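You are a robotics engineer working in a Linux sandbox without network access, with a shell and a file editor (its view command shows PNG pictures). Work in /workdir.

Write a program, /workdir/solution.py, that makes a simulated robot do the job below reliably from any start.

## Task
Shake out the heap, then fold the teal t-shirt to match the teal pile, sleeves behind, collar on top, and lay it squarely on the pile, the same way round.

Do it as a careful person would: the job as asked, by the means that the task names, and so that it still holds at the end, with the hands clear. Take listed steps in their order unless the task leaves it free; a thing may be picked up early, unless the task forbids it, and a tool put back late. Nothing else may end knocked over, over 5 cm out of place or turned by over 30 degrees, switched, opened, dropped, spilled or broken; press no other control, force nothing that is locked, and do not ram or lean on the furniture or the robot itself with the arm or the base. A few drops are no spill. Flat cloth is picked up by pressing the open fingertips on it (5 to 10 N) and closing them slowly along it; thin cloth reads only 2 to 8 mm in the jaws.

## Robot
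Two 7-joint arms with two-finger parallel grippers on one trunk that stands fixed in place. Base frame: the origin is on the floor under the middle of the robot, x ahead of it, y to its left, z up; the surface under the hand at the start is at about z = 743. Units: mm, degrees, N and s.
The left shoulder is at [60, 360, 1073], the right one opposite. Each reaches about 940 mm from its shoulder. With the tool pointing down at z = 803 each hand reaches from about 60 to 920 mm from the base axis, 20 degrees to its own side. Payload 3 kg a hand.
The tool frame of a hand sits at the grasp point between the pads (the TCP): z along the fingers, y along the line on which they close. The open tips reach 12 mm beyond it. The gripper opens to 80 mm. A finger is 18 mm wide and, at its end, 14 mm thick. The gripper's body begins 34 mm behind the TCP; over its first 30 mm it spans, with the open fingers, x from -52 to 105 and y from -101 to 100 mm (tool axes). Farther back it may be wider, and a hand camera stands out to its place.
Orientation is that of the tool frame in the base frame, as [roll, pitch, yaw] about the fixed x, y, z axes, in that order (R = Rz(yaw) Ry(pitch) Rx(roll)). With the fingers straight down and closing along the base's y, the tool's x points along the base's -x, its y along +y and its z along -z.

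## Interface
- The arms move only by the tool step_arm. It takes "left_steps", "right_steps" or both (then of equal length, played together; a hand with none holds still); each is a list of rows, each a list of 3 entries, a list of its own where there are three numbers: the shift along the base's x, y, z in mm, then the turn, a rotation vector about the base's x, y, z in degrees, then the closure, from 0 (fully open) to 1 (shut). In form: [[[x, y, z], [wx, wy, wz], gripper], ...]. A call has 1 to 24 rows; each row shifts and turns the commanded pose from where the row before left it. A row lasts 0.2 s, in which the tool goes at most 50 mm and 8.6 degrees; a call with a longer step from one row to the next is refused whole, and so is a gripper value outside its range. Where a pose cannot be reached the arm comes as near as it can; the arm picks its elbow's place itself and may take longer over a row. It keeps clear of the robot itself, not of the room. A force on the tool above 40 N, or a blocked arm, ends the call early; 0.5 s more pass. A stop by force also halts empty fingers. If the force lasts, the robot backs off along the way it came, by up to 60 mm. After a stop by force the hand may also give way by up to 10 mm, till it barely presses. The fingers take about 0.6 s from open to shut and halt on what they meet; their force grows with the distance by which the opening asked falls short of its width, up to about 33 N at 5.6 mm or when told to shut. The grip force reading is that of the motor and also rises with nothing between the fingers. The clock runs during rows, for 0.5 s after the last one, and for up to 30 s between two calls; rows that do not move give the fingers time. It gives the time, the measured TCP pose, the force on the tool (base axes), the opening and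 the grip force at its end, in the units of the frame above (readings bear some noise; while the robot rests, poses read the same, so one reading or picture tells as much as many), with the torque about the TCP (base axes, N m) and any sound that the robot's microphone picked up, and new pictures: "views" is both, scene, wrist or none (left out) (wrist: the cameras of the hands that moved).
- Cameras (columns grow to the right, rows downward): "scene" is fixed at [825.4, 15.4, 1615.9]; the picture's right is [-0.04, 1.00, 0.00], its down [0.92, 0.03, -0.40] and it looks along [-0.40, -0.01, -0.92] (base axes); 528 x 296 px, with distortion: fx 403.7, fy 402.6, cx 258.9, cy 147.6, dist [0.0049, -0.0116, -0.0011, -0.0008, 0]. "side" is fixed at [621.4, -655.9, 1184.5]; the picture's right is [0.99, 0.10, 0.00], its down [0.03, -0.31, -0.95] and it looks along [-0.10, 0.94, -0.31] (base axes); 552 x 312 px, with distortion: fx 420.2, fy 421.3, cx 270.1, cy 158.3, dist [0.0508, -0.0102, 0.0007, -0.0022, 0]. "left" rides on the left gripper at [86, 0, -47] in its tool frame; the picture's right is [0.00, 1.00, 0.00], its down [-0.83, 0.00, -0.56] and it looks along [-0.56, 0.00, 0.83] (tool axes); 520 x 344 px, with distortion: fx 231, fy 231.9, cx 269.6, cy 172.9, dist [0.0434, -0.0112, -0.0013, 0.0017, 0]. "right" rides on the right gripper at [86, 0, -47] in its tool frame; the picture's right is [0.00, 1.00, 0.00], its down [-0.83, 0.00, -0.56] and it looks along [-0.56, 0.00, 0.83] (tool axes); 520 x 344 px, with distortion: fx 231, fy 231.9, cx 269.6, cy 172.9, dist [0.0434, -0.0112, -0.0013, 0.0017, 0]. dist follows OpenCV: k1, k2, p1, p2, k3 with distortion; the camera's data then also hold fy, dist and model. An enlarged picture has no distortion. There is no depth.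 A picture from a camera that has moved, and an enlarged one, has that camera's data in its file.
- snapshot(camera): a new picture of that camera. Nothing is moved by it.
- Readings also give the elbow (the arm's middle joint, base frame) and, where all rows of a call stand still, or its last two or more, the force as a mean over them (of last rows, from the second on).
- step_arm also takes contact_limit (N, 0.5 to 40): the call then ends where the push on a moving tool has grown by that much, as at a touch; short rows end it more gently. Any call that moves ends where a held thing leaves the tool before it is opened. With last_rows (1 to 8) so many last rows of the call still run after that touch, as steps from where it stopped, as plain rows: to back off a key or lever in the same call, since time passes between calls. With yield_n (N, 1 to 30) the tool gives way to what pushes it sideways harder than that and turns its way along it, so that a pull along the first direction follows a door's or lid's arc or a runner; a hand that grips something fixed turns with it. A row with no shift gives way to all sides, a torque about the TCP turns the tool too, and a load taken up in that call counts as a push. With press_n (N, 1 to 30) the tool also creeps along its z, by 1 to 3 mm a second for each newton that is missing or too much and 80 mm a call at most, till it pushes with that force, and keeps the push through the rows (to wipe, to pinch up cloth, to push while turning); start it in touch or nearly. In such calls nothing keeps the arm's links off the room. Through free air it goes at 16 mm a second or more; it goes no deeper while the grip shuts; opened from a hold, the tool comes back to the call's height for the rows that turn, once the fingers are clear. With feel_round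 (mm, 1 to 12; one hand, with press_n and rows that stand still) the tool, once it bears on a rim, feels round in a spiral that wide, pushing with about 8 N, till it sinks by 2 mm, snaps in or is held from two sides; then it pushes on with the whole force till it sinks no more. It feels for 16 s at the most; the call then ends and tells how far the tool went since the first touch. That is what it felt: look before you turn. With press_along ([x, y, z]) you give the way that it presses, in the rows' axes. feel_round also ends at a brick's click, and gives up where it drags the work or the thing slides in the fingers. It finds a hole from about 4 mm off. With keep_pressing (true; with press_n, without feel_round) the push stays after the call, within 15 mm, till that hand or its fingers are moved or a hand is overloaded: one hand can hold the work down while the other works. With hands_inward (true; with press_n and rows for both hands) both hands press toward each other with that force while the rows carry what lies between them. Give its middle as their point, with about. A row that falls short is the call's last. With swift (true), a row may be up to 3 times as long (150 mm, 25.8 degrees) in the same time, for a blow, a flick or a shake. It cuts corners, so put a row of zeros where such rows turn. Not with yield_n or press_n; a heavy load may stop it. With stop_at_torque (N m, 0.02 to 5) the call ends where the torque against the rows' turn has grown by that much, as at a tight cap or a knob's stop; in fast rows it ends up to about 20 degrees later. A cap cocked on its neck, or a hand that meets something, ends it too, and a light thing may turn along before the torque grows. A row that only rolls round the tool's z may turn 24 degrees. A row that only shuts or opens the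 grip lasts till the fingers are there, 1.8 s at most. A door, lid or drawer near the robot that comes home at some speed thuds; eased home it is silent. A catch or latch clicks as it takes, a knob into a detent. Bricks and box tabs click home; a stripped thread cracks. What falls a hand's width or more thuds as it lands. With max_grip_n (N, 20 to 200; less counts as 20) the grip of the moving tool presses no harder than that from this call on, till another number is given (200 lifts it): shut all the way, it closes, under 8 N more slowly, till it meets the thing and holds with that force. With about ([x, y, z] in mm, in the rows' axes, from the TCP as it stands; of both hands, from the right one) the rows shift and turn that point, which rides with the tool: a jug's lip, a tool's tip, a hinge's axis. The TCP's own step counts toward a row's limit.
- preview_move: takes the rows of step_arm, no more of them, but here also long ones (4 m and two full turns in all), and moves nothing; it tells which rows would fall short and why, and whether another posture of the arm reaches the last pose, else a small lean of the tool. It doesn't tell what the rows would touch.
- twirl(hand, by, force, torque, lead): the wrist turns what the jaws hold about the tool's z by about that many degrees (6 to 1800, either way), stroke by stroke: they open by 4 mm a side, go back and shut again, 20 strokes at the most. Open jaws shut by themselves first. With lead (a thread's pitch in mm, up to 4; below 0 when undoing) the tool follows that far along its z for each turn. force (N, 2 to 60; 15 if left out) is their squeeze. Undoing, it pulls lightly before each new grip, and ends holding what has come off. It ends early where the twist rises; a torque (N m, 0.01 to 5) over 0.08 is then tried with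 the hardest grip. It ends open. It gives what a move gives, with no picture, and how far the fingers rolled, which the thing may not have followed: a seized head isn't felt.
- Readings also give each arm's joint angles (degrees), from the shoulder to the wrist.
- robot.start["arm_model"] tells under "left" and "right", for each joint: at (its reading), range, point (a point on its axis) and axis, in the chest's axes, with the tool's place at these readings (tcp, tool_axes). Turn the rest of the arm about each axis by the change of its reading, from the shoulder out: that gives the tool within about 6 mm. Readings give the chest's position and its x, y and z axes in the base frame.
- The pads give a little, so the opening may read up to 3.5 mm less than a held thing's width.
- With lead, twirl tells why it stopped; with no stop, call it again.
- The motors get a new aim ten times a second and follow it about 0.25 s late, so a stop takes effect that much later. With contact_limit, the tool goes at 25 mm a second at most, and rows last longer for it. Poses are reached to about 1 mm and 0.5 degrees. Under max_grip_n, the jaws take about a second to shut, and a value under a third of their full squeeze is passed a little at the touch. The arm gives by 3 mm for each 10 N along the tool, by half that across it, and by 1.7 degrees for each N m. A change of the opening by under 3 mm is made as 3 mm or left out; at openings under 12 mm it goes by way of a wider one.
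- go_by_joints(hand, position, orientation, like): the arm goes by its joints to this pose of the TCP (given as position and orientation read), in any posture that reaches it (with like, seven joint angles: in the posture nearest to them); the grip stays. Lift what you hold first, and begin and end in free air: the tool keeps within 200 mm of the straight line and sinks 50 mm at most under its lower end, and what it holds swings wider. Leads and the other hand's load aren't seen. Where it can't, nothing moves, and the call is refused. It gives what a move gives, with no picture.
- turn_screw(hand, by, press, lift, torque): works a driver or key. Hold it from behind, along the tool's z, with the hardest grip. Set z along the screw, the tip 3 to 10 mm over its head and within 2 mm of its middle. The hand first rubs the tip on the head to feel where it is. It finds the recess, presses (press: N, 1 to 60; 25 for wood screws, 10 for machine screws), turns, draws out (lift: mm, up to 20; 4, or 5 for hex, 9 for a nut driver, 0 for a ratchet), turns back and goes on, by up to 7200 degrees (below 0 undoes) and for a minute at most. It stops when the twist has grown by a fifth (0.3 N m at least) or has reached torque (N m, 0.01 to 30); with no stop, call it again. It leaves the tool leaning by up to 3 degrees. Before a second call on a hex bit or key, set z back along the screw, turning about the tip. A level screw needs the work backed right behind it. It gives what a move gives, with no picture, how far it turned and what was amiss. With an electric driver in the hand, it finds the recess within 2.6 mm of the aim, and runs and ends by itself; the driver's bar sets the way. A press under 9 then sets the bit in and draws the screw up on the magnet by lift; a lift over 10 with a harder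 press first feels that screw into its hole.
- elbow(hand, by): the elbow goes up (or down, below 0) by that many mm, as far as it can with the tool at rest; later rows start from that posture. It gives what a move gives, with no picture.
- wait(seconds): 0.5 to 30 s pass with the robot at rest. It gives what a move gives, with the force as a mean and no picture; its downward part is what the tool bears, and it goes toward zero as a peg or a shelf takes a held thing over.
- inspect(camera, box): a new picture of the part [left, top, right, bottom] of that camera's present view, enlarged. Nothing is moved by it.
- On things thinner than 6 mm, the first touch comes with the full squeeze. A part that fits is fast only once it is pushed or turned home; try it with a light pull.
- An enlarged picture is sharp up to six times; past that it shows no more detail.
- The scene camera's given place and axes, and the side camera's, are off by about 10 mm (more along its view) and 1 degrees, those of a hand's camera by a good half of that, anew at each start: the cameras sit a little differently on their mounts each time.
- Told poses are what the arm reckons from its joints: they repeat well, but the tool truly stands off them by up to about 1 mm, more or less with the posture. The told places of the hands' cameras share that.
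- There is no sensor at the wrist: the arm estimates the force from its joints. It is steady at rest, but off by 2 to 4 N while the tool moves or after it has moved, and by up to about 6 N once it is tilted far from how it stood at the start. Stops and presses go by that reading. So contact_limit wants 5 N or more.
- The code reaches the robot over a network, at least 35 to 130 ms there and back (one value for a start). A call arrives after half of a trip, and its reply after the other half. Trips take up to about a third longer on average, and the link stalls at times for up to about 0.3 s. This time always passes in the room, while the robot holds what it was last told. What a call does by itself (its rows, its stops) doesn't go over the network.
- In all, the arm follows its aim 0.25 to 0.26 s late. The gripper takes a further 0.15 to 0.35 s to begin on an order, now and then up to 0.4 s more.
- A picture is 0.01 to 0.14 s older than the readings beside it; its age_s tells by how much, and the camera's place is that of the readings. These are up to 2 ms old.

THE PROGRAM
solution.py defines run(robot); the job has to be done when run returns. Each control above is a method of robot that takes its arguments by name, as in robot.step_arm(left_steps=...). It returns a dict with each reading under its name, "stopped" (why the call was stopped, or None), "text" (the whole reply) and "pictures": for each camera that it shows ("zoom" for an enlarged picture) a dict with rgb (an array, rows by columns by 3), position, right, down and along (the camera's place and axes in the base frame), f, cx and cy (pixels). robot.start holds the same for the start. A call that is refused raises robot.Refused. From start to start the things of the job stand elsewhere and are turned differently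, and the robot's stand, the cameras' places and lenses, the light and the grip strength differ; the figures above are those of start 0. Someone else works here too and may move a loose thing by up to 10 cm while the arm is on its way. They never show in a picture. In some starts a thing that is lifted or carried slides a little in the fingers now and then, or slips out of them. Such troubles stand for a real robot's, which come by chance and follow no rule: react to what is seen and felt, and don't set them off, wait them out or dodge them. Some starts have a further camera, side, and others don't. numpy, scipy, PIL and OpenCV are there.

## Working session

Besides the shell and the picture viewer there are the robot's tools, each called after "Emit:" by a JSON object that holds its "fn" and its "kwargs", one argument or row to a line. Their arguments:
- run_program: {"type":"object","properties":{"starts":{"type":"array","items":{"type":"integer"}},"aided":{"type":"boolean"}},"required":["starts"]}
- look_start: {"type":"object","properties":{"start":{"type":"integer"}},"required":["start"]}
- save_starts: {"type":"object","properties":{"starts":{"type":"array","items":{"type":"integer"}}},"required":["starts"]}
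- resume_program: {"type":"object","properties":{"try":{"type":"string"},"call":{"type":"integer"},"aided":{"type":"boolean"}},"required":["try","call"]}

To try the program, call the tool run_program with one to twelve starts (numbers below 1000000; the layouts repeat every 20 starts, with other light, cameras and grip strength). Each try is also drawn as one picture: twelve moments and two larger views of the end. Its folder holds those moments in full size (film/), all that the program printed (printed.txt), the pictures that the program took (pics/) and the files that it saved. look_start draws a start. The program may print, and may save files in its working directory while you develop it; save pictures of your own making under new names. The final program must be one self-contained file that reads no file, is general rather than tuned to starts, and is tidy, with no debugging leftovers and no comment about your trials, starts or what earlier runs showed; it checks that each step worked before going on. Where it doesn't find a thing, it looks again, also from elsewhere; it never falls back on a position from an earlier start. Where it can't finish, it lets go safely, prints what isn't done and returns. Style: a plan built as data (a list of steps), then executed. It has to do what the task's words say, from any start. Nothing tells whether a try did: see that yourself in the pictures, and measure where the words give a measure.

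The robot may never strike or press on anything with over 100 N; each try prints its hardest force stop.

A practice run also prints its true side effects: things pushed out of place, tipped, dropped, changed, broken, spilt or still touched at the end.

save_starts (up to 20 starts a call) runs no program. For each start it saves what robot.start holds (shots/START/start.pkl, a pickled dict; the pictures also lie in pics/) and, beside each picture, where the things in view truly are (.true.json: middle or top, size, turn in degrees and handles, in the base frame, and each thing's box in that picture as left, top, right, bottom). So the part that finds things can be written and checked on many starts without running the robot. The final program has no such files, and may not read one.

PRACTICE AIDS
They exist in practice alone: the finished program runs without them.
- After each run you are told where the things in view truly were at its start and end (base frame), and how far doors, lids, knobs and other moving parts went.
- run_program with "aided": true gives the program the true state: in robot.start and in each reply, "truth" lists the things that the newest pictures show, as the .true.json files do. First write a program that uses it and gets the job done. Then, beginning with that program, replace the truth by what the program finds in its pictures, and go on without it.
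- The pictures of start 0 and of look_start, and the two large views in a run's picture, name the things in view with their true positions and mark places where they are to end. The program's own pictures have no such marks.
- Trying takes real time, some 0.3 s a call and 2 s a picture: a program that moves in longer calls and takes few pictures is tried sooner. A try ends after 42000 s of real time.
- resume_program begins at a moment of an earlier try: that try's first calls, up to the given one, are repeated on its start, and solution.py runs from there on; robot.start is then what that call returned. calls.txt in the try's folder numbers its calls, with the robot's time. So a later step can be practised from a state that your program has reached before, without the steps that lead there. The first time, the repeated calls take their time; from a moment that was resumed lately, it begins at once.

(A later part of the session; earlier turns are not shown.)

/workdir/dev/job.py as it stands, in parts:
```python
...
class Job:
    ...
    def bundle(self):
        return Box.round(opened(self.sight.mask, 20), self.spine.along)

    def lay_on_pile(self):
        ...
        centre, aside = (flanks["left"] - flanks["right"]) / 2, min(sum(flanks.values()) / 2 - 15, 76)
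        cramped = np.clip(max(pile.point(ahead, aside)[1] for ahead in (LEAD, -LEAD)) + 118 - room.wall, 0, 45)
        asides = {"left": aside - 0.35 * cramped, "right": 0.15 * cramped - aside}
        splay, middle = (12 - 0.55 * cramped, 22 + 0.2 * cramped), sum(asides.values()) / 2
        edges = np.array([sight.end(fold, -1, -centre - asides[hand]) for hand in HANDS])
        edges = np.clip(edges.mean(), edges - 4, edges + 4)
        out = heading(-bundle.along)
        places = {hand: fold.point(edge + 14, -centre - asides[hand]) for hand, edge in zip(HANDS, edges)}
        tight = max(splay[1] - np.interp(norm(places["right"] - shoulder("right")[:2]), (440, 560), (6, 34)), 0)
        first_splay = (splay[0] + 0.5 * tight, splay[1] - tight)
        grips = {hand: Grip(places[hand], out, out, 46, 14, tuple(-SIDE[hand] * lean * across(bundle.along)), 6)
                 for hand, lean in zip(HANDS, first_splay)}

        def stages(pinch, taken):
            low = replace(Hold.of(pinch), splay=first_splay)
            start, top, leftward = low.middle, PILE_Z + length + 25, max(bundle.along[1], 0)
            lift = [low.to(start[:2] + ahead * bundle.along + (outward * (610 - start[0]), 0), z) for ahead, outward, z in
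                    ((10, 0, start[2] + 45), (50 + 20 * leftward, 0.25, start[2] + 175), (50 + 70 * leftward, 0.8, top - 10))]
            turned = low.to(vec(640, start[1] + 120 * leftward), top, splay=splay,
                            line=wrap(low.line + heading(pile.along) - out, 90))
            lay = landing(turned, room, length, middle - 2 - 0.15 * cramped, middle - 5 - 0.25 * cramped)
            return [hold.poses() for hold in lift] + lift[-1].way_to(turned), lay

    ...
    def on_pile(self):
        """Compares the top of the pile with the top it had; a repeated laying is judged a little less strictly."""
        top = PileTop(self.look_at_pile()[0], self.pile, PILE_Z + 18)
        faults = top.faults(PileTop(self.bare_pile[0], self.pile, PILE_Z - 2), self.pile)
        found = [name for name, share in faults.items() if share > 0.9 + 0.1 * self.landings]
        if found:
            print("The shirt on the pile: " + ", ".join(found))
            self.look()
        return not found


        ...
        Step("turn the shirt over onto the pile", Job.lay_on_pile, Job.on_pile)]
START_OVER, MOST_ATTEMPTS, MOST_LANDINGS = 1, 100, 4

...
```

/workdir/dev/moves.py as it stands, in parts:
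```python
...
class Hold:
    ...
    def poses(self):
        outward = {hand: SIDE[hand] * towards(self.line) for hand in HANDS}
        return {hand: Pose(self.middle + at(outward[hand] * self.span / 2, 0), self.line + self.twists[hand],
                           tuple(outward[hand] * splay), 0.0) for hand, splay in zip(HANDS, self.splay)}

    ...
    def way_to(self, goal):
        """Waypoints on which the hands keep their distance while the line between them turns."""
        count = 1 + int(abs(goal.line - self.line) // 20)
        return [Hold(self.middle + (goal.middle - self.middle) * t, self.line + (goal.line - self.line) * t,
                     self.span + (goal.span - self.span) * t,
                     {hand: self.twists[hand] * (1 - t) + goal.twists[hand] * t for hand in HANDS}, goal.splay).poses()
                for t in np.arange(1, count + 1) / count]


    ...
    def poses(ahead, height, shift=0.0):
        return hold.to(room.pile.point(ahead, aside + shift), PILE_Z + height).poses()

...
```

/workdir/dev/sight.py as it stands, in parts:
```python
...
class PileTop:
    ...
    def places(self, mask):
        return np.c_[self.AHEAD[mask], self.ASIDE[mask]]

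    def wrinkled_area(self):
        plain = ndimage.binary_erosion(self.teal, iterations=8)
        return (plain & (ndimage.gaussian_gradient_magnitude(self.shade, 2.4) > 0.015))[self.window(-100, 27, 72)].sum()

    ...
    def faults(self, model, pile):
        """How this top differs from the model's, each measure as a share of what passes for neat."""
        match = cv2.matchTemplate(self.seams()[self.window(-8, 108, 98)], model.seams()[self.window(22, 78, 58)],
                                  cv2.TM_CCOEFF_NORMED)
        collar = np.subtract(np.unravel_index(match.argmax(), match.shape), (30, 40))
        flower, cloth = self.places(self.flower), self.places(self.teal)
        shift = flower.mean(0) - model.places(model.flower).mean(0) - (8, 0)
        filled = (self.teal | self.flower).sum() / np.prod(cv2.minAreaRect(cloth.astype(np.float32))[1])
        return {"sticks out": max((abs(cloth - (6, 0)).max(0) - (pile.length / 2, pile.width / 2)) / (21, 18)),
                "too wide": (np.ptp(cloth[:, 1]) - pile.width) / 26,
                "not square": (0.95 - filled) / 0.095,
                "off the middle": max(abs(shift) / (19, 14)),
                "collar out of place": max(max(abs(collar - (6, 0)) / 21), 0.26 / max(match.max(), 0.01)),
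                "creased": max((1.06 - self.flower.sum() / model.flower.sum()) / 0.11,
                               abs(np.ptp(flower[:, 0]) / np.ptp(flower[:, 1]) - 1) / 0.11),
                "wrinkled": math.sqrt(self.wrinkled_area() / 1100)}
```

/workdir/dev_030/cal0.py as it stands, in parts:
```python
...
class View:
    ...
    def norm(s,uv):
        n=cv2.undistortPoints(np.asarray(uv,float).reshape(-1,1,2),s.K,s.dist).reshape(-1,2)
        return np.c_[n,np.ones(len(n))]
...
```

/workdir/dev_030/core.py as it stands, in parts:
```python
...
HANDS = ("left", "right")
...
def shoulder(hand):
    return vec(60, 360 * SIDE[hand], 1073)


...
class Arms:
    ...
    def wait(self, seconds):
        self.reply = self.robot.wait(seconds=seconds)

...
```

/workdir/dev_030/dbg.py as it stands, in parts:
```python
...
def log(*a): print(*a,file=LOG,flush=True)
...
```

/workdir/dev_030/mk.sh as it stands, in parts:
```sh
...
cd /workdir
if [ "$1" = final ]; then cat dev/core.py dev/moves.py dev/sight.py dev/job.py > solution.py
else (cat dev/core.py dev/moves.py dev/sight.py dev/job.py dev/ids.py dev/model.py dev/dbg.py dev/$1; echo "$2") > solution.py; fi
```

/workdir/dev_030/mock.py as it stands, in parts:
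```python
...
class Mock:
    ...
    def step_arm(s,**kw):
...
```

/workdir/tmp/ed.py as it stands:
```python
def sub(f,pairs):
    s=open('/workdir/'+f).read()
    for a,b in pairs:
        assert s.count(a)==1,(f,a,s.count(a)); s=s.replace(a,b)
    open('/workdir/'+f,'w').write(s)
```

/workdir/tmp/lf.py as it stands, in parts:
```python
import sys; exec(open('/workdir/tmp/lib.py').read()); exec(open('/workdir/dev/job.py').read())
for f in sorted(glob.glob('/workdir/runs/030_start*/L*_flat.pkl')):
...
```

View /workdir/v/t.png

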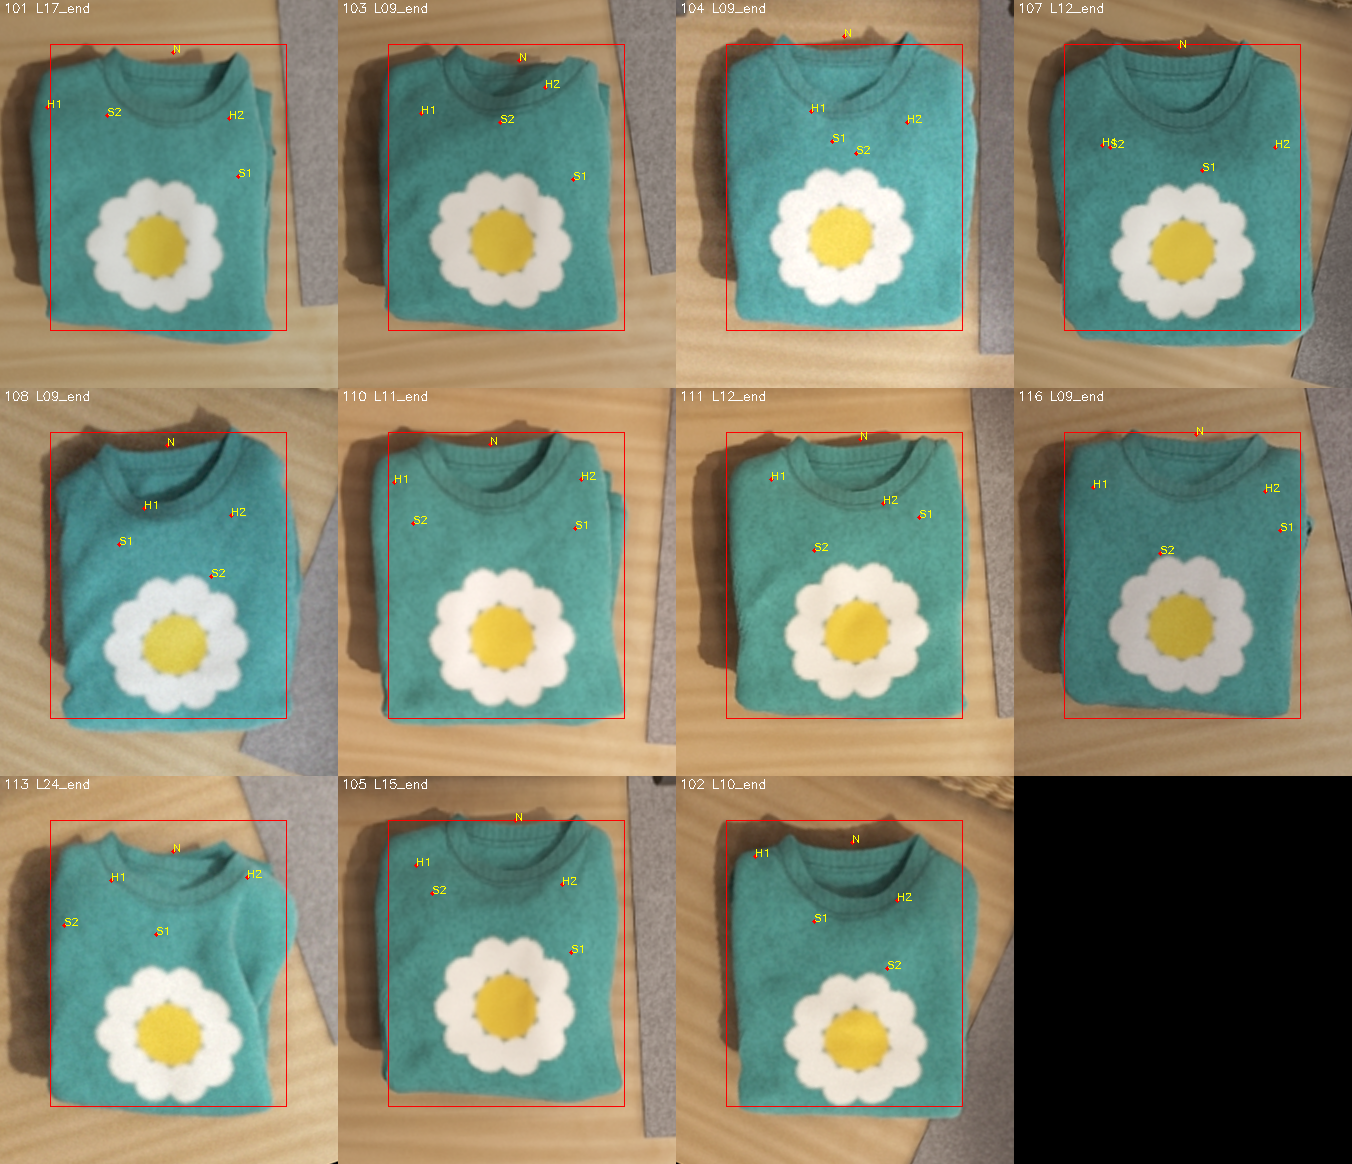

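```bash
cd /workdir; grep -B14 'TROUBLE the cloth' runs/031_start118/log.txt | grep '^\[\|TROUBLE' | sed 's/E\[[^]]*\]//g; s/ swift max_grip_n//; s/c0\.[0-9] //' | cut -c1-175; echo; grep -B22 -A22 'TROUBLE stopped' runs/031_start118/log.txt | grep -v '      T' | sed 's/ swift max_grip_n//; s/c0\.[0-9] //' | cut -c1-230
```

```text
[35  1071s   59.5] pinch/nip n2 max_grip_n | l [380, -225, 762.4] F[-1.3, -2.3, 8.8] o8.7/16  | r [541, -228, 759.4] F[-0.1, -2.2, 5.8] o6.8/5  
[36  1120s   60.6] nip/wait n0 seconds | l [380, -225, 762.3] F[-1.5, -2.3, 8.9] o8.7/16  | r [541, -228, 759.4] F[-0.5, -2.3, 7.0] o6.8/5  
[37  1250s   63.9] spread_any/spread n7 | l [569, 25, 1196.0] F[-0.7, -2.1, 0.4] o8.0/15  | r [569, -166, 1196.1] F[-0.2, 2.9, 1.3] o6.5/4  
[38  1310s   65.6] spread/stretch n7 contact_limit | l [570, 53, 1198.7] F[2.2, -2.1, -0.5] o8.0/15  | r [570, -195, 1197.7] F[-0.9, 0.9, -0.6] o0.0/16  stopped in row 4 (righ
TROUBLE the cloth slipped out
[73  2273s  126.8] nip/wait n0 seconds | l [648, -28, 757.6] F[-0.5, -0.7, 7.3] o4.9/4  | r [379, -286, 755.9] F[0.6, 2.0, 6.6] o6.5/7  
[74  2306s  128.1] spread/untwist n0 hand like | l [648, -28, 758.0] F[0.2, -1.2, 3.4] o4.9/3  | r [379, -286, 755.9] F[0.4, 1.7, 6.7] o6.5/7  
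[75  2381s  131.0] spread_any/spread n7 | l [569, 132, 1200.8] F[1.6, -1.1, 1.7] o4.6/3  | r [570, -272, 1198.7] F[-1.7, 0.8, -0.7] o4.9/21  
[76  2449s  133.7] spread/stretch n6 contact_limit | l [571, 183, 1199.9] F[0.8, -0.1, 1.7] o0.0/16  | r [570, -325, 1199.1] F[-0.4, 0.9, -1.3] o4.9/22  stopped in row 6 (left
TROUBLE the cloth slipped out
[185  5192s  326.2] pinch/nip n2 max_grip_n | l [388, 124, 756.5] F[3.9, -1.8, 7.4] o6.1/5  | r [630, -199, 757.2] F[-2.7, -1.2, 5.0] o5.3/4  
[186  5217s  327.3] nip/wait n0 seconds | l [388, 124, 756.5] F[3.8, -2.0, 7.9] o6.1/5  | r [630, -199, 757.2] F[-2.9, -1.2, 4.7] o5.3/4  
[187  5279s  329.9] spread_any/spread n5 | l [571, 146, 1198.1] F[0.6, -1.0, 2.6] o5.3/4  | r [570, -287, 1195.6] F[-1.5, 1.4, -0.6] o4.9/3  
[188  5333s  332.6] spread/stretch n7 contact_limit | l [569, 194, 1199.3] F[-0.1, -0.2, 2.3] o5.3/4  | r [570, -334, 1198.8] F[-2.3, 1.3, 0.0] o0.0/17  stopped in row 6 (righ
TROUBLE the cloth slipped out
[243  6557s  436.1] nip/wait n0 seconds | l [663, 110, 757.8] F[0.6, -1.3, 5.8] o5.7/4  | r [416, -193, 754.9] F[-1.7, 0.5, 7.9] o3.4/21  
[244  6582s  437.2] nip/wait n0 seconds | l [663, 110, 757.8] F[0.6, -1.2, 5.9] o5.7/4  | r [416, -193, 754.9] F[-1.7, 0.5, 7.9] o3.4/21  
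[245  6667s  439.9] spread_any/spread n5 | l [570, 140, 1197.7] F[-0.2, -1.2, 2.3] o5.3/4  | r [569, -281, 1197.5] F[-2.6, 2.4, -1.8] o3.4/21  
[246  6749s  442.8] spread/stretch n6 contact_limit | l [570, 198, 1198.7] F[0.3, -0.6, 3.1] o0.0/16  | r [570, -339, 1198.9] F[-2.2, 1.9, -0.1] o3.4/21  stopped in row 6 (lef
TROUBLE the cloth slipped out
[261  7108s  470.9] nip/wait n0 seconds | l [396, -212, 759.3] F[-0.2, -3.4, 5.6] o6.8/9  | r [757, -294, 757.7] F[-3.0, 1.9, 6.9] o4.6/5  
[262  7175s  474.2] spread_any/spread n9 | l [571, 130, 1198.9] F[-0.9, -3.6, 3.0] o6.5/8  | r [570, -270, 1195.6] F[-1.1, 3.0, 0.5] o3.8/3  
[263  7229s  477.4] spread/stretch n7 contact_limit | l [571, 191, 1199.5] F[-0.5, -2.8, 2.2] o2.7/0  | r [570, -331, 1200.0] F[-2.1, 1.7, -1.2] o3.8/4  stopped in row 7 (left
[264  7301s  480.4] spread_any/spread n8 | l [570, 187, 1249.2] F[2.8, 0.1, 2.8] o0.0/16  | r [570, -326, 1249.8] F[-1.0, 1.2, 0.8] o3.8/4  
TROUBLE the cloth slipped out

[408  9842s  724.5] pinch/nip n6  | l [626, 0, 769.6] F[0.3, -2.4, 3.0] o46.0/0 E[330, 240, 1212] | r [497, -7, 769.6] F[-0.9, 2.8, 0.5] o46.0/0 E[183, -135, 1276] 
      J [[20, 50, 13, 88, -6, 51, -143], [72, 39, -34, 132, -32, -6, 77]]
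[409  9878s  726.1] pinch/nip n5 press_n | l [626, 0, 765.7] F[0.2, -1.9, 5.3] o46.0/0 E[331, 239, 1210] | r [499, -7, 765.3] F[-2.3, 2.6, 4.0] o46.0/0 E[186, -134, 1272] 
      J [[21, 51, 13, 88, -6, 50, -143], [71, 40, -33, 131, -32, -6, 76]]
[410  9918s  727.8] pinch/nip n5 press_n | l [626, 0, 765.3] F[1.0, -1.5, 6.4] o46.0/0 E[331, 238, 1210] | r [500, -7, 764.7] F[-3.2, 1.2, 5.6] o46.0/0 E[187, -134, 1272] 
      J [[21, 51, 13, 88, -6, 50, -143], [71, 40, -33, 131, -32, -6, 76]]
[411  9972s  729.6] pinch/nip n2 max_grip_n | l [626, 0, 765.2] F[1.3, -1.8, 6.4] o6.5/21 E[330, 239, 1210] | r [501, -6, 765.7] F[-1.2, 3.7, 6.1] o8.7/9 E[185, -132, 1271] 
      J [[21, 51, 13, 88, -6, 50, -143], [71, 40, -34, 131, -31, -6, 77]]
[412 10007s  730.8] nip/wait n0 seconds | l [626, 0, 765.2] F[1.4, -1.9, 6.4] o6.5/21 E[330, 239, 1210] | r [501, -6, 765.7] F[-1.2, 3.7, 6.2] o8.7/9 E[185, -132, 1271] 
      J [[21, 51, 13, 88, -6, 50, -143], [71, 40, -34, 131, -31, -6, 77]]
[413 10058s  732.5] lay_on_pile/untwist n0 hand like | l [626, 0, 766.2] F[0.5, -1.5, 5.6] o6.1/21 E[315, 213, 1214] | r [501, -6, 765.7] F[-1.6, 4.0, 5.5] o8.7/9 E[185, -132, 1271] 
      J [[29, 50, 2, 89, 5, 49, -149], [71, 40, -33, 131, -31, -6, 77]]
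[414 10137s  735.5] attempt/lay_on_pile n9 | l [631, 59, 916.7] F[-3.2, -4.3, 2.8] o5.7/21 E[311, 431, 1270] | r [507, 55, 918.2] F[-0.4, 2.9, 0.0] o8.4/8 E[226, -286, 1344] stopped in row 7 (left hand): the arm was blocked; the c
      J [[-31, 44, 59, 113, -9, 35, -154], [10, 21, 32, 124, 2, 24, 33]]
TROUBLE stopped in row 7 (left hand): the arm was blocked; the commanded pose is now the measured one
[415 10168s  737.0] set_down/set_down n9 swift | l [631, 59, 920.7] F[-2.2, -0.8, 3.3] o5.7/21 E[309, 431, 1272] | r [505, 54, 921.8] F[-0.9, 3.6, -7.7] o8.4/8 E[224, -287, 1346] stopped in row 2 (left hand): the arm was blocked; 
      J [[-32, 44, 59, 113, -9, 35, -153], [10, 20, 32, 124, 2, 26, 33]]
[416 10197s  738.8] set_down/let_go n3 max_grip_n | l [630, 59, 920.0] F[1.2, -2.2, 3.0] o31.5/0 E[309, 431, 1272] | r [504, 54, 920.8] F[-0.3, 1.4, 0.1] o32.3/0 E[224, -287, 1346] stopped in row 3 (left hand): the arm was blocked
      J [[-32, 44, 59, 113, -9, 35, -153], [10, 20, 32, 124, 3, 25, 33]]
[417 10217s  741.8] look/views_from n10 swift | l [571, 60, 1170.2] F[1.4, -0.5, 3.6] o79.4/0 E[266, 300, 1319] | r [571, -241, 1167.1] F[-1.1, 1.7, -0.6] o80.2/0 E[212, -351, 1362] 
      J [[6, 28, 29, 67, 3, 112, 35], [-8, 14, 22, 85, 2, 110, 15]]
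[418 10220s  743.6] views_from/untwist n0 hand like | l [571, 61, 1170.2] F[2.0, -0.4, 2.4] o79.4/0 E[251, 269, 1322] | r [571, -241, 1167.1] F[-0.7, 0.6, -0.5] o80.2/0 E[213, -350, 1362] 
      J [[26, 26, 0, 66, 13, 113, 28], [-8, 14, 22, 85, 2, 110, 15]]
[419 10222s  745.1] views_from/untwist n0 hand like | l [571, 61, 1170.2] F[2.3, -1.3, 1.9] o79.4/0 E[251, 269, 1322] | r [571, -241, 1167.0] F[-1.1, 0.7, -0.7] o80.2/0 E[210, -336, 1362] 
      J [[26, 26, 0, 66, 13, 113, 28], [7, 13, 5, 85, 4, 110, 12]]
[422 10227s  746.4] look/views_from n2 swift | l [700, 60, 1121.0] F[-0.1, -2.2, 2.7] o79.4/0 E[297, 251, 1269] | r [700, -240, 1119.0] F[-1.3, 3.1, -0.7] o80.2/0 E[291, -320, 1300] 
      J [[26, 38, -2, 54, 5, 96, 24], [10, 31, 0, 65, 3, 100, 10]]
LOOK 25 back {'name': 'teal t-shirt', 'centre': [546.0, 49.0, 770.0], 'corners': [[475.0, -4.0, 751.0], [639.0, 3.0, 763.0], [632.0, 102.0, 765.0], [479.0, 137.0, 766.0]], 'top_z': 813.0, 'own_corners': [[575.0, 78.0, 747.0], [490
STEP end False 10229
late
```

```bash
cd /workdir; cat > tmp/gf.py <<'E'
import glob,re,sys
for d in sorted(sum((glob.glob(f'/workdir/runs/{r}_start*') for r in sys.argv[1].split(',')),[])):
    L=[l for l in open(d+'/log.txt') if l.startswith('[')]; out=[]; prev=None
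    for l in L:
        g=re.findall(r' o([-\d.]+)/(\d+)',l)
        if 'nip' in l: prev=g
        elif 'swift max_grip_n' in l and prev:
            out+=['%s>%s'%(a[1],b[1]) for a,b in zip(prev,g) if float(a[0])<20]; prev=None
    print(d[14:].replace('start',''),' '.join(out[:26]))
E
python3 tmp/gf.py 029,030,031 | cut -c1-170
```

```text
029_60 22>37 19>37 20>37 20>37 20>37 19>37 20>37 18>37 18>37 20>37 35>38 21>37 20>18 20>37
029_62 19>41 23>22 33>41 36>41 22>40 22>41 17>17 22>42 21>41 21>41 20>41 21>40 18>40 24>24
029_63 4>2 5>20 20>20 20>20 3>3 19>20 6>7 5>20 14>11 20>20 20>20 5>4 20>20 20>20 6>5 20>20 20>20 17>17 20>20
029_65 25>26 20>19 25>25 24>24 25>24 25>25 25>25 25>25 25>25 23>23 25>25 25>25 25>25 18>17 19>17 17>14
029_69 19>19 20>19 24>24 24>24 23>23 18>18 24>24 24>24 24>24 24>24 23>23 24>24 24>24 21>20 16>22 18>16
029_72 25>38 16>38 20>38 25>23 19>38 20>38 22>38 21>38 20>38 20>38 20>38 20>38 22>38 19>38 20>38 21>38 21>38 20>38 38>38 33>38 20>38 20>38
029_73 18>36 20>36 23>36 22>36 22>36 22>36 23>36 23>36 22>36 36>36 18>36 18>18 22>36 22>36 20>36 22>36 19>18 19>17
029_74 21>34 14>35 22>35 20>35 22>35 22>35 20>35 22>22 20>35 33>36 18>35 28>26 19>18
029_75 32>36 20>36 22>36 22>36 23>36 23>37 36>36 32>36 18>17 22>36 23>37 23>36 18>36 27>36 22>36 22>36
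029_77 19>30 19>30 18>30 18>30 19>30 19>30 18>30 18>30 19>30 18>30 19>30 18>30 30>30 30>30 23>30 30>30 18>16 17>31
029_78 23>32 25>32 20>32 32>32 20>33 20>32 20>32 20>32 20>32 20>32 20>32 20>32 20>32 20>18
029_79 21>33 21>33 20>33 21>33 21>33 20>33 20>33 21>33 21>33 20>33 19>32 21>33 20>33 22>21 16>33
030_80 6>21 5>4 2>22 4>20 6>3 6>6 6>22 3>2 21>20 6>5 20>19 22>21
030_82 17>30 18>18 21>38 20>38 21>38 20>38 38>38 20>38 20>38 20>38 19>38 19>39 21>38 21>38 23>18 18>16 37>38 19>38 22>38 21>38 21>38 20>38 19>37 21>38 21>38 22>38
030_85 28>28 28>27 25>23 21>39 28>39 14>39 20>39 22>39 20>39 26>39 20>39 20>39 20>39 23>39 21>38 21>39 20>39 39>39 21>39 21>39 22>39 20>39 20>39 21>39 20>39 19>39
030_86 25>25 22>23 25>24 25>25 25>25 25>25 25>25 25>25 19>19 20>18 21>21 21>21 21>21 25>25 25>25 25>25 25>24 25>24 25>24 25>24 18>18 18>19 19>25 20>18 20>20 24>22
030_89 20>40 21>39 20>39 21>39 37>39 37>39 21>39 20>39 20>39 20>38 20>39 28>26
030_92 22>21 20>35 22>34 21>35 34>35 18>35 22>36 22>35 20>35 21>35 35>35 35>35 22>35 21>35 21>35 23>23 21>35 23>35 24>35 19>18
030_93 18>17 20>18 21>20 26>26 25>25 20>20 25>23 26>26 24>23 23>22 24>25 22>22 26>26 18>17 16>22 19>18 24>23 26>26 25>24 22>22 26>26 26>26 23>22 26>26 25>24 24>24
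030_94 20>19 22>22 25>25 26>25 25>25 25>25 21>20 23>23 25>25 25>25 21>17 19>18
030_95 21>40 22>40 21>40 21>41 21>40 21>39 21>39 19>40 34>40 40>40 21>40 21>40 19>18 23>22 27>40 20>40 22>40 21>40 26>26 40>40 40>40 21>39 21>40 22>40 21>40 21>40
030_97 18>17 23>42 16>42 22>42 21>42 22>42 22>42 17>42 22>42 23>42 26>42 42>42 24>22 19>16
030_98 21>20 19>18 18>31 30>31 28>27 20>31 20>31 19>31 19>31 18>31 19>31 19>31 19>31 19>31 20>31 20>31 19>31 19>31 19>30 18>32 19>31 19>31 19>31 19>31 19>31
030_99 22>22 22>22 14>22 22>22 4>22 22>22 4>5 3>2 22>22 23>22 22>22 19>16
031_101 15>27 15>26 17>27 17>27 17>27 17>27 15>27 17>27 17>26 16>27 16>27 17>27 17>27 14>27 15>27 17>27 16>27 16>28 15>27 15>27 17>27 16>27 17>26 16>27 17>27 16>27
031_102 16>24 16>34 20>34 22>22 21>34 21>34 22>34 21>34 22>34 20>33 18>34 19>34 20>16 18>31
031_103 26>39 21>38 20>39 21>39 21>39 22>39 22>39 20>39 17>40 21>39 23>19 20>18
031_104 18>31 20>31 31>30 31>31 20>31 19>31 19>31 19>31 17>31 21>21 24>21 18>16
031_105 22>39 31>38 39>39 26>39 20>39 20>39 21>39 21>39 20>39 21>39 20>39 21>39 20>39 20>39 21>39 20>39 20>39 20>39 21>39 21>39 18>39 19>17
031_107 20>39 28>27 21>39 18>38 21>40 21>39 28>26 35>39 23>39 20>39 20>39 21>38 20>39 21>39 21>39 20>39 18>15 22>20
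031_108 15>15 8>22 22>22 22>22 4>22 21>22 7>6 22>22 22>22 22>22 22>22 19>17
031_110 17>14 20>45 34>46 35>45 22>45 21>45 20>45 20>45 24>24 19>45 19>45 20>45 23>45 45>45 20>44 24>22
031_111 19>17 20>19 24>24 21>20 24>24 20>20 24>24 24>24 24>24 24>24 24>24 24>24 24>24 24>24 19>18 20>19 20>19 17>16
031_113 17>37 20>37 19>38 20>35 37>37 23>22 27>36 17>37 20>37 20>37 19>37 20>37 20>37 20>20 18>37 37>37 20>37 19>37 27>37 19>32 22>37 27>23 20>37 22>17 19>38 19>37
031_116 18>30 19>30 18>30 29>30 18>30 20>20 20>20 19>30 19>30 18>30 22>20 23>22
031_118 4>3 21>21 16>15 5>4 21>21 21>22 4>3 7>21 19>17 4>3 21>21 21>22 20>19 21>21 21>21 21>21 6>5 21>21 5>4 4>3 6>21 5>21 21>21 17>16 4>4 21>21
```

```bash
cd /workdir; cat > tmp/e2.py <<'E'
import glob,re,sys
for d in sorted(sum((glob.glob(f'/workdir/runs/{r}_start*') for r in sys.argv[1].split(',')),[])):
    L=open(d+'/log.txt').read().split('\n'); wall=float(re.search(r'wall=([\d.]+)',' '.join(l for l in L if 'wall=' in l)).group(1))
    for i,l in enumerate(L):
        if l.startswith('VAR'):
            tr=next(x for x in L[i:] if x.startswith('trouble')); k=next((j for j in range(i,len(L)) if 'attempt/lay_on_pile' in L[j]),None)
            if k is None: continue
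            E=[]
            for j in range(k-6,min(k+30,len(L))):
                if L[j].startswith('STEP'): break
                m=re.search(r'E\[(-?\d+), (-?\d+), (\d+)\]',L[j])
                if m and L[j].startswith('[') : E.append(int(m.group(2)))
            if '-90' in tr[:60] or '-8' in tr[20:34] or '-9' in tr[20:34] or len(sys.argv)>2: print(d[14:].replace('start',''),int(wall),re.sub(r'\.0\b|, ',lambda m:'' if m.group()=='.0' else ',',re.sub(r'(\.\d)\d+',r'\1',tr[8:])),E[:12])
E
python3 tmp/e2.py 030,031 a | cut -c1-200
```

```text
030_80 570 8.1 [([598,-55],-90),([446,-55],-90)] [(-180,[20,-0]),(0,[-18,0])] [179, 179, 290, 307, 367, 377, 377, 353, 356, 364, 329]
030_82 524 11.2 [([408,-89],90),([560,-87],90)] [(0,[-15,0]),(180,[26,-0])] [123, 123, 245, 348, 362, 362, 338, 343, 359, 312, 284]
030_86 524 0 [([404,-69],90),([556,-69],90)] [(0,[-13,0]),(180,[26,-0])] [151, 150, 231, 247, 341, 341, 340, 354, 359, 293, 273]
030_86 524 0.2 [([420,-97],93),([571,-90],93)] [(3,[-17,-1]),(183,[26,1])] [137, 137, 208, 252, 357, 357, 362, 366, 368, 312, 286]
030_89 572 14.3 [([411,-73],93),([558,-66],93)] [(3,[-13,-1]),(183,[26,1])] [146, 146, 244, 243, 355, 356, 336, 347, 341, 309, 279]
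030_92 524 0 [([406,-88],89),([558,-90],89)] [(-1,[-14,0]),(179,[26,-0])] [146, 146, 253, 252, 356, 348, 348, 359, 367, 349, 294]
030_93 574 0 [([598,-52],-94),([445,-55],-94)] [(-184,[20,-1]),(-4,[-20,1])] [181, 181, 299, 354, 355, 348, 361, 363, 298, 278, 329]
030_94 522 1.3 [([594,-59],-91),([469,-57],-91)] [(-181,[3,-0]),(-1,[-27,0])] [191, 193, 341, 289, 349, 349, 340, 352, 348, 316, 308]
030_95 524 10.5 [([604,-35],-88),([464,-39],-88)] [(-178,[6,0]),(2,[-26,-1])] [192, 192, 288, 298, 347, 347, 337, 345, 346, 321, 294]
030_95 524 10.3 [([427,-82],90),([567,-82],90)] [(0,[-13,0]),(180,[27,-0])] [148, 148, 263, 276, 242, 354, 353, 369, 364, 363, 345]
030_97 570 0 [([631,-5],-93),([479,-3],-93)] [(-3,[18,-1]),(-3,[-26,1])] [203, 203, 292, 321, 362, 362, 347, 358, 369, 340, 315]
030_98 520 0.2 [([438,-74],87),([569,-80],87)] [(-3,[-14,1]),(177,[26,-1])] [149, 149, 266, 258, 226, 353, 353, 370, 368, 366, 349]
030_99 522 0.1 [([418,-69],88),([559,-75],88)] [(-2,[-14,1]),(178,[26,-1])] [162, 162, 297, 253, 352, 351, 349, 351, 369, 369, 339]
031_101 518 0 [([569,-67],-88),([417,-73],-88)] [(2,[24,1]),(2,[-10,-0])] [182, 182, 275, 305, 350, 350, 347, 356, 358, 332, 301]
031_102 520 9.5 [([411,-92],91),([563,-88],91)] [(1,[-15,-0]),(181,[26,1])] [133, 133, 249, 349, 348, 320, 332, 346, 296, 270, 317]
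031_103 522 0 [([581,-76],-90),([429,-76],-90)] [(0,[23,-0]),(0,[-14,0])] [194, 195, 314, 360, 360, 364, 365, 368, 346, 317, 366]
031_104 518 0 [([420,-77],90),([572,-75],90)] [(0,[-15,0]),(180,[26,-0])] [137, 137, 267, 361, 361, 360, 361, 364, 318, 290, 342]
031_105 520 0 [([599,-64],-89),([447,-67],-89)] [(1,[21,0]),(1,[-17,-0])] [205, 180, 307, 346, 345, 343, 350, 356, 329, 311, 357]
031_107 520 3.4 [([431,-67],88),([583,-74],88)] [(-2,[-14,1]),(178,[26,-1])] [152, 153, 275, 361, 360, 358, 358, 367, 326, 310, 354]
031_108 520 0 [([410,-98],86),([561,-108],86)] [(-4,[-11,1]),(-4,[28,-2])] [150, 150, 255, 352, 352, 331, 341, 350, 301, 277, 331]
031_110 524 0 [([601,-41],-90),([449,-41],-90)] [(0,[19,-0]),(0,[-20,0])] [192, 191, 305, 316, 353, 353, 339, 349, 358, 332, 316]
031_111 520 0 [([418,-97],92),([570,-89],92)] [(2,[-17,-1]),(182,[26,1])] [136, 136, 232, 258, 359, 359, 360, 363, 366, 313, 286]
031_113 572 0 [([601,-27],-90),([449,-29],-90)] [(-180,[18,-0]),(0,[-20,0])] [190, 190, 284, 298, 347, 348, 354, 365, 354, 293, 274]
031_113 572 1.1 [([611,-35],-93),([459,-27],-93)] [(-3,[18,-1]),(-3,[-24,1])] [191, 191, 286, 306, 360, 361, 352, 361, 368, 336, 309]
031_116 526 0 [([594,-55],-91),([443,-53],-91)] [(-181,[20,-0]),(-1,[-19,0])] [215, 186, 297, 304, 359, 358, 348, 360, 358, 306, 276]
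031_118 518 1.4 [([627,0],-87),([498,-7],-87)] [(-177,[10,1]),(3,[-26,-2])] [239, 213, 431, 431, 431, 300, 269, 269, 251]
```

```bash
cd /workdir; python3 - <<'E'
import sys; sys.path.insert(0,'tmp')
from ed import sub
sub('dev/moves.py',[
("""                     {hand: self.twists[hand] * (1 - t) + goal.twists[hand] * t for hand in HANDS}, goal.splay).poses()
""","""                     {hand: self.twists[hand] * (1 - t) + goal.twists[hand] * t for hand in HANDS},
                     np.multiply(self.splay, 1 - t) + np.multiply(goal.splay, t)).poses()
"""),
])
sub('dev/job.py',[
("""        tight = max(splay[1] - np.interp(norm(places["right"] - shoulder("right")[:2]), (440, 560), (6, 34)), 0)
        first_splay = (splay[0] + 0.5 * tight, splay[1] - tight)
""","""        roomy = norm(places["right"] - shoulder("right")[:2])
        first_splay = (np.interp(roomy, (440, 510), (22, 16)), np.interp(roomy, (440, 520), (6, 24)))
"""),
("""middle - 2 - 0.15 * cramped, middle - 5 - 0.25 * cramped)""","""middle - 2 - 3 * bundle.along[1] - 0.15 * cramped, middle - 5 - 0.25 * cramped)"""),
("share > 0.9 + 0.1 * self.landings","share > max(1.0, 0.8 + 0.1 * self.landings)"),
("1, 100, 4","1, 100, 5"),
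])
sub('dev/sight.py',[("self.wrinkled_area() / 1100","self.wrinkled_area() / 1000")])
E
sed -n 33,38p runs/031_start118/calls.txt
cat > solution.py <<'E'
def run(robot):
    def show(tag, r):
        print(tag, r['time_s'], [(r[h+'_opening'], r[h+'_gripper_force'], r[h+'_force'][2]) for h in ('left','right')], r.get('stopped'))
    def row(c, n=1, dz=0, **k):
        return robot.step_arm(right_steps=[[[0,0,dz],[0,0,0],c]]*n, **k)
    show('start', robot.start)
    show('A same order', row(1.0))
    show('A2 200', row(1.0, max_grip_n=200))
    show('A3 20', row(1.0, max_grip_n=20))
    show('B 0.97', row(0.97, max_grip_n=200))
    show('B 1.0', row(1.0))
    show('C 0.92', row(0.92))
    show('C 1.0', row(1.0))
    show('D 0.86', row(0.86))
    show('D 1.0', row(1.0))
    print(robot.wait(seconds=0.5)['text'][:900])
E
```

```text
33 50.8 s step_arm
34 57.3 s step_arm
35 59.5 s step_arm
36 60.6 s wait
37 63.9 s step_arm
38 65.6 s step_arm
```

Emit:
{"fn": "resume_program", "kwargs": {
  "try": "031_start118",
  "call": 36,
  "aided": true
}}

```text
start 118: the program ran to its end; ended at 78 s after 10 calls; force stops 0; side effects: tee is still touched; picture: runs/032_start118/film.png
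truly, at the start (base frame, mm): teal t-shirt middle [671.0, -50.0, 778.0], its own corners (two of the hem, then the upper outer ends) [[663.0, -93.0, 744.0], [643.0, -43.0, 745.0], [660.0, 66.0, 744.0], [728.0, -89.0, 744.0]], the middle of its top edge [671.0, -20.0, 800.0], 18% lying open; folded teal t-shirt middle [590.0, 361.0, 771.0], turned -86.0 degrees; folded teal t-shirt middle [602.0, 368.0, 750.0], turned -88.0 degrees; wicker basket middle [945.0, 343.0, 785.0], turned -90.0 degrees; gift tray middle [592.0, -577.0, 755.0], turned -90.0 degrees
truly, at the end (base frame, mm): teal t-shirt middle [434.0, -185.0, 756.0], its own corners (two of the hem, then the upper outer ends) [[407.0, -311.0, 742.0], [548.0, -161.0, 744.0], [373.0, -7.0, 741.0], [545.0, -228.0, 748.0]], the middle of its top edge [533.0, -151.0, 756.0], 31% lying open; gift tray middle [592.0, -577.0, 755.0], turned -90.0 degrees; small wicker basket middle [796.0, -587.0, 760.0], turned -90.0 degrees; red scarf middle [794.0, -589.0, 769.0], its own corners [[861.0, -476.0, 748.0], [742.0, -441.0, 769.0], [729.0, -656.0, 763.0], [862.0, -689.0, 751.0]], 27% lying open
start 60.6 [(8.7, 16.4, 8.9), (6.8, 5.7, 7.0)] None
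A same order 61.5 [(8.7, 16.1, 9.1), (6.8, 5.8, 7.0)] None
A2 200 62.3 [(8.7, 16.2, 9.1), (6.8, 5.7, 7.0)] None
A3 20 63.2 [(8.7, 16.0, 9.1), (6.8, 5.1, 7.0)] None
B 0.97 66.0 [(8.7, 16.0, 9.1), (6.1, 9.9, 2.1)] None
B 1.0 67.0 [(8.7, 15.7, 9.1), (5.3, 21.2, 1.1)] None
C 0.92 68.3 [(8.7, 15.9, 9.1), (7.6, 1.9, 1.4)] None
C 1.0 74.0 [(8.7, 15.8, 9.0), (7.6, 2.8, 1.4)] None
D 0.86 75.3 [(8.7, 16.0, 9.3), (11.8, 0.3, 1.1)] None
D 1.0 76.5 [(8.7, 16.0, 9.2), (5.3, 15.2, 0.2)] None
time_s: 77.7
left_position: [380.2, -225.6, 762.4]
left_orientation: [-180.0, 16.3, -179.4]
left_force: [-1.3, -2.3, 9.1]
left_mean force: [-1.3, -2.19, 9.15]
left_moment: [0.4, -0.05, 0.01]
left_opening: 8.7
left_gripper_force: 16.7
left_joint angles: [61.6, 45.3, 0.9, 101.4, -31.9, 29.6, 90.2]
left_elbow: [192.9, 111.0, 1236.9]
right_position: [540.7, -227.9, 760.3]
right_orientation: [-179.8, -19.6, 159.1]
right_force: [-0.6, 0.4, 0.2]
right_mean force: [-0.51, 0.39, 0.2]
right_moment: [-0.11, -0.09, 0.17]
right_opening: 5.3
right_gripper_force: 15.2
right_joint angles: [14.6, 32.2, -1.5, 122.9, 17.1, 42.7, 19.6]
right_elbow: [291.0, -301.9, 1296.2]
chest position: [-0.1, 0.1, 1072.9]
chest axes: [[1.0, 0.0, 0.0002], [0.0, 1.0, -0.0001], [-0.0002, 0.0001, 1.0]]
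```

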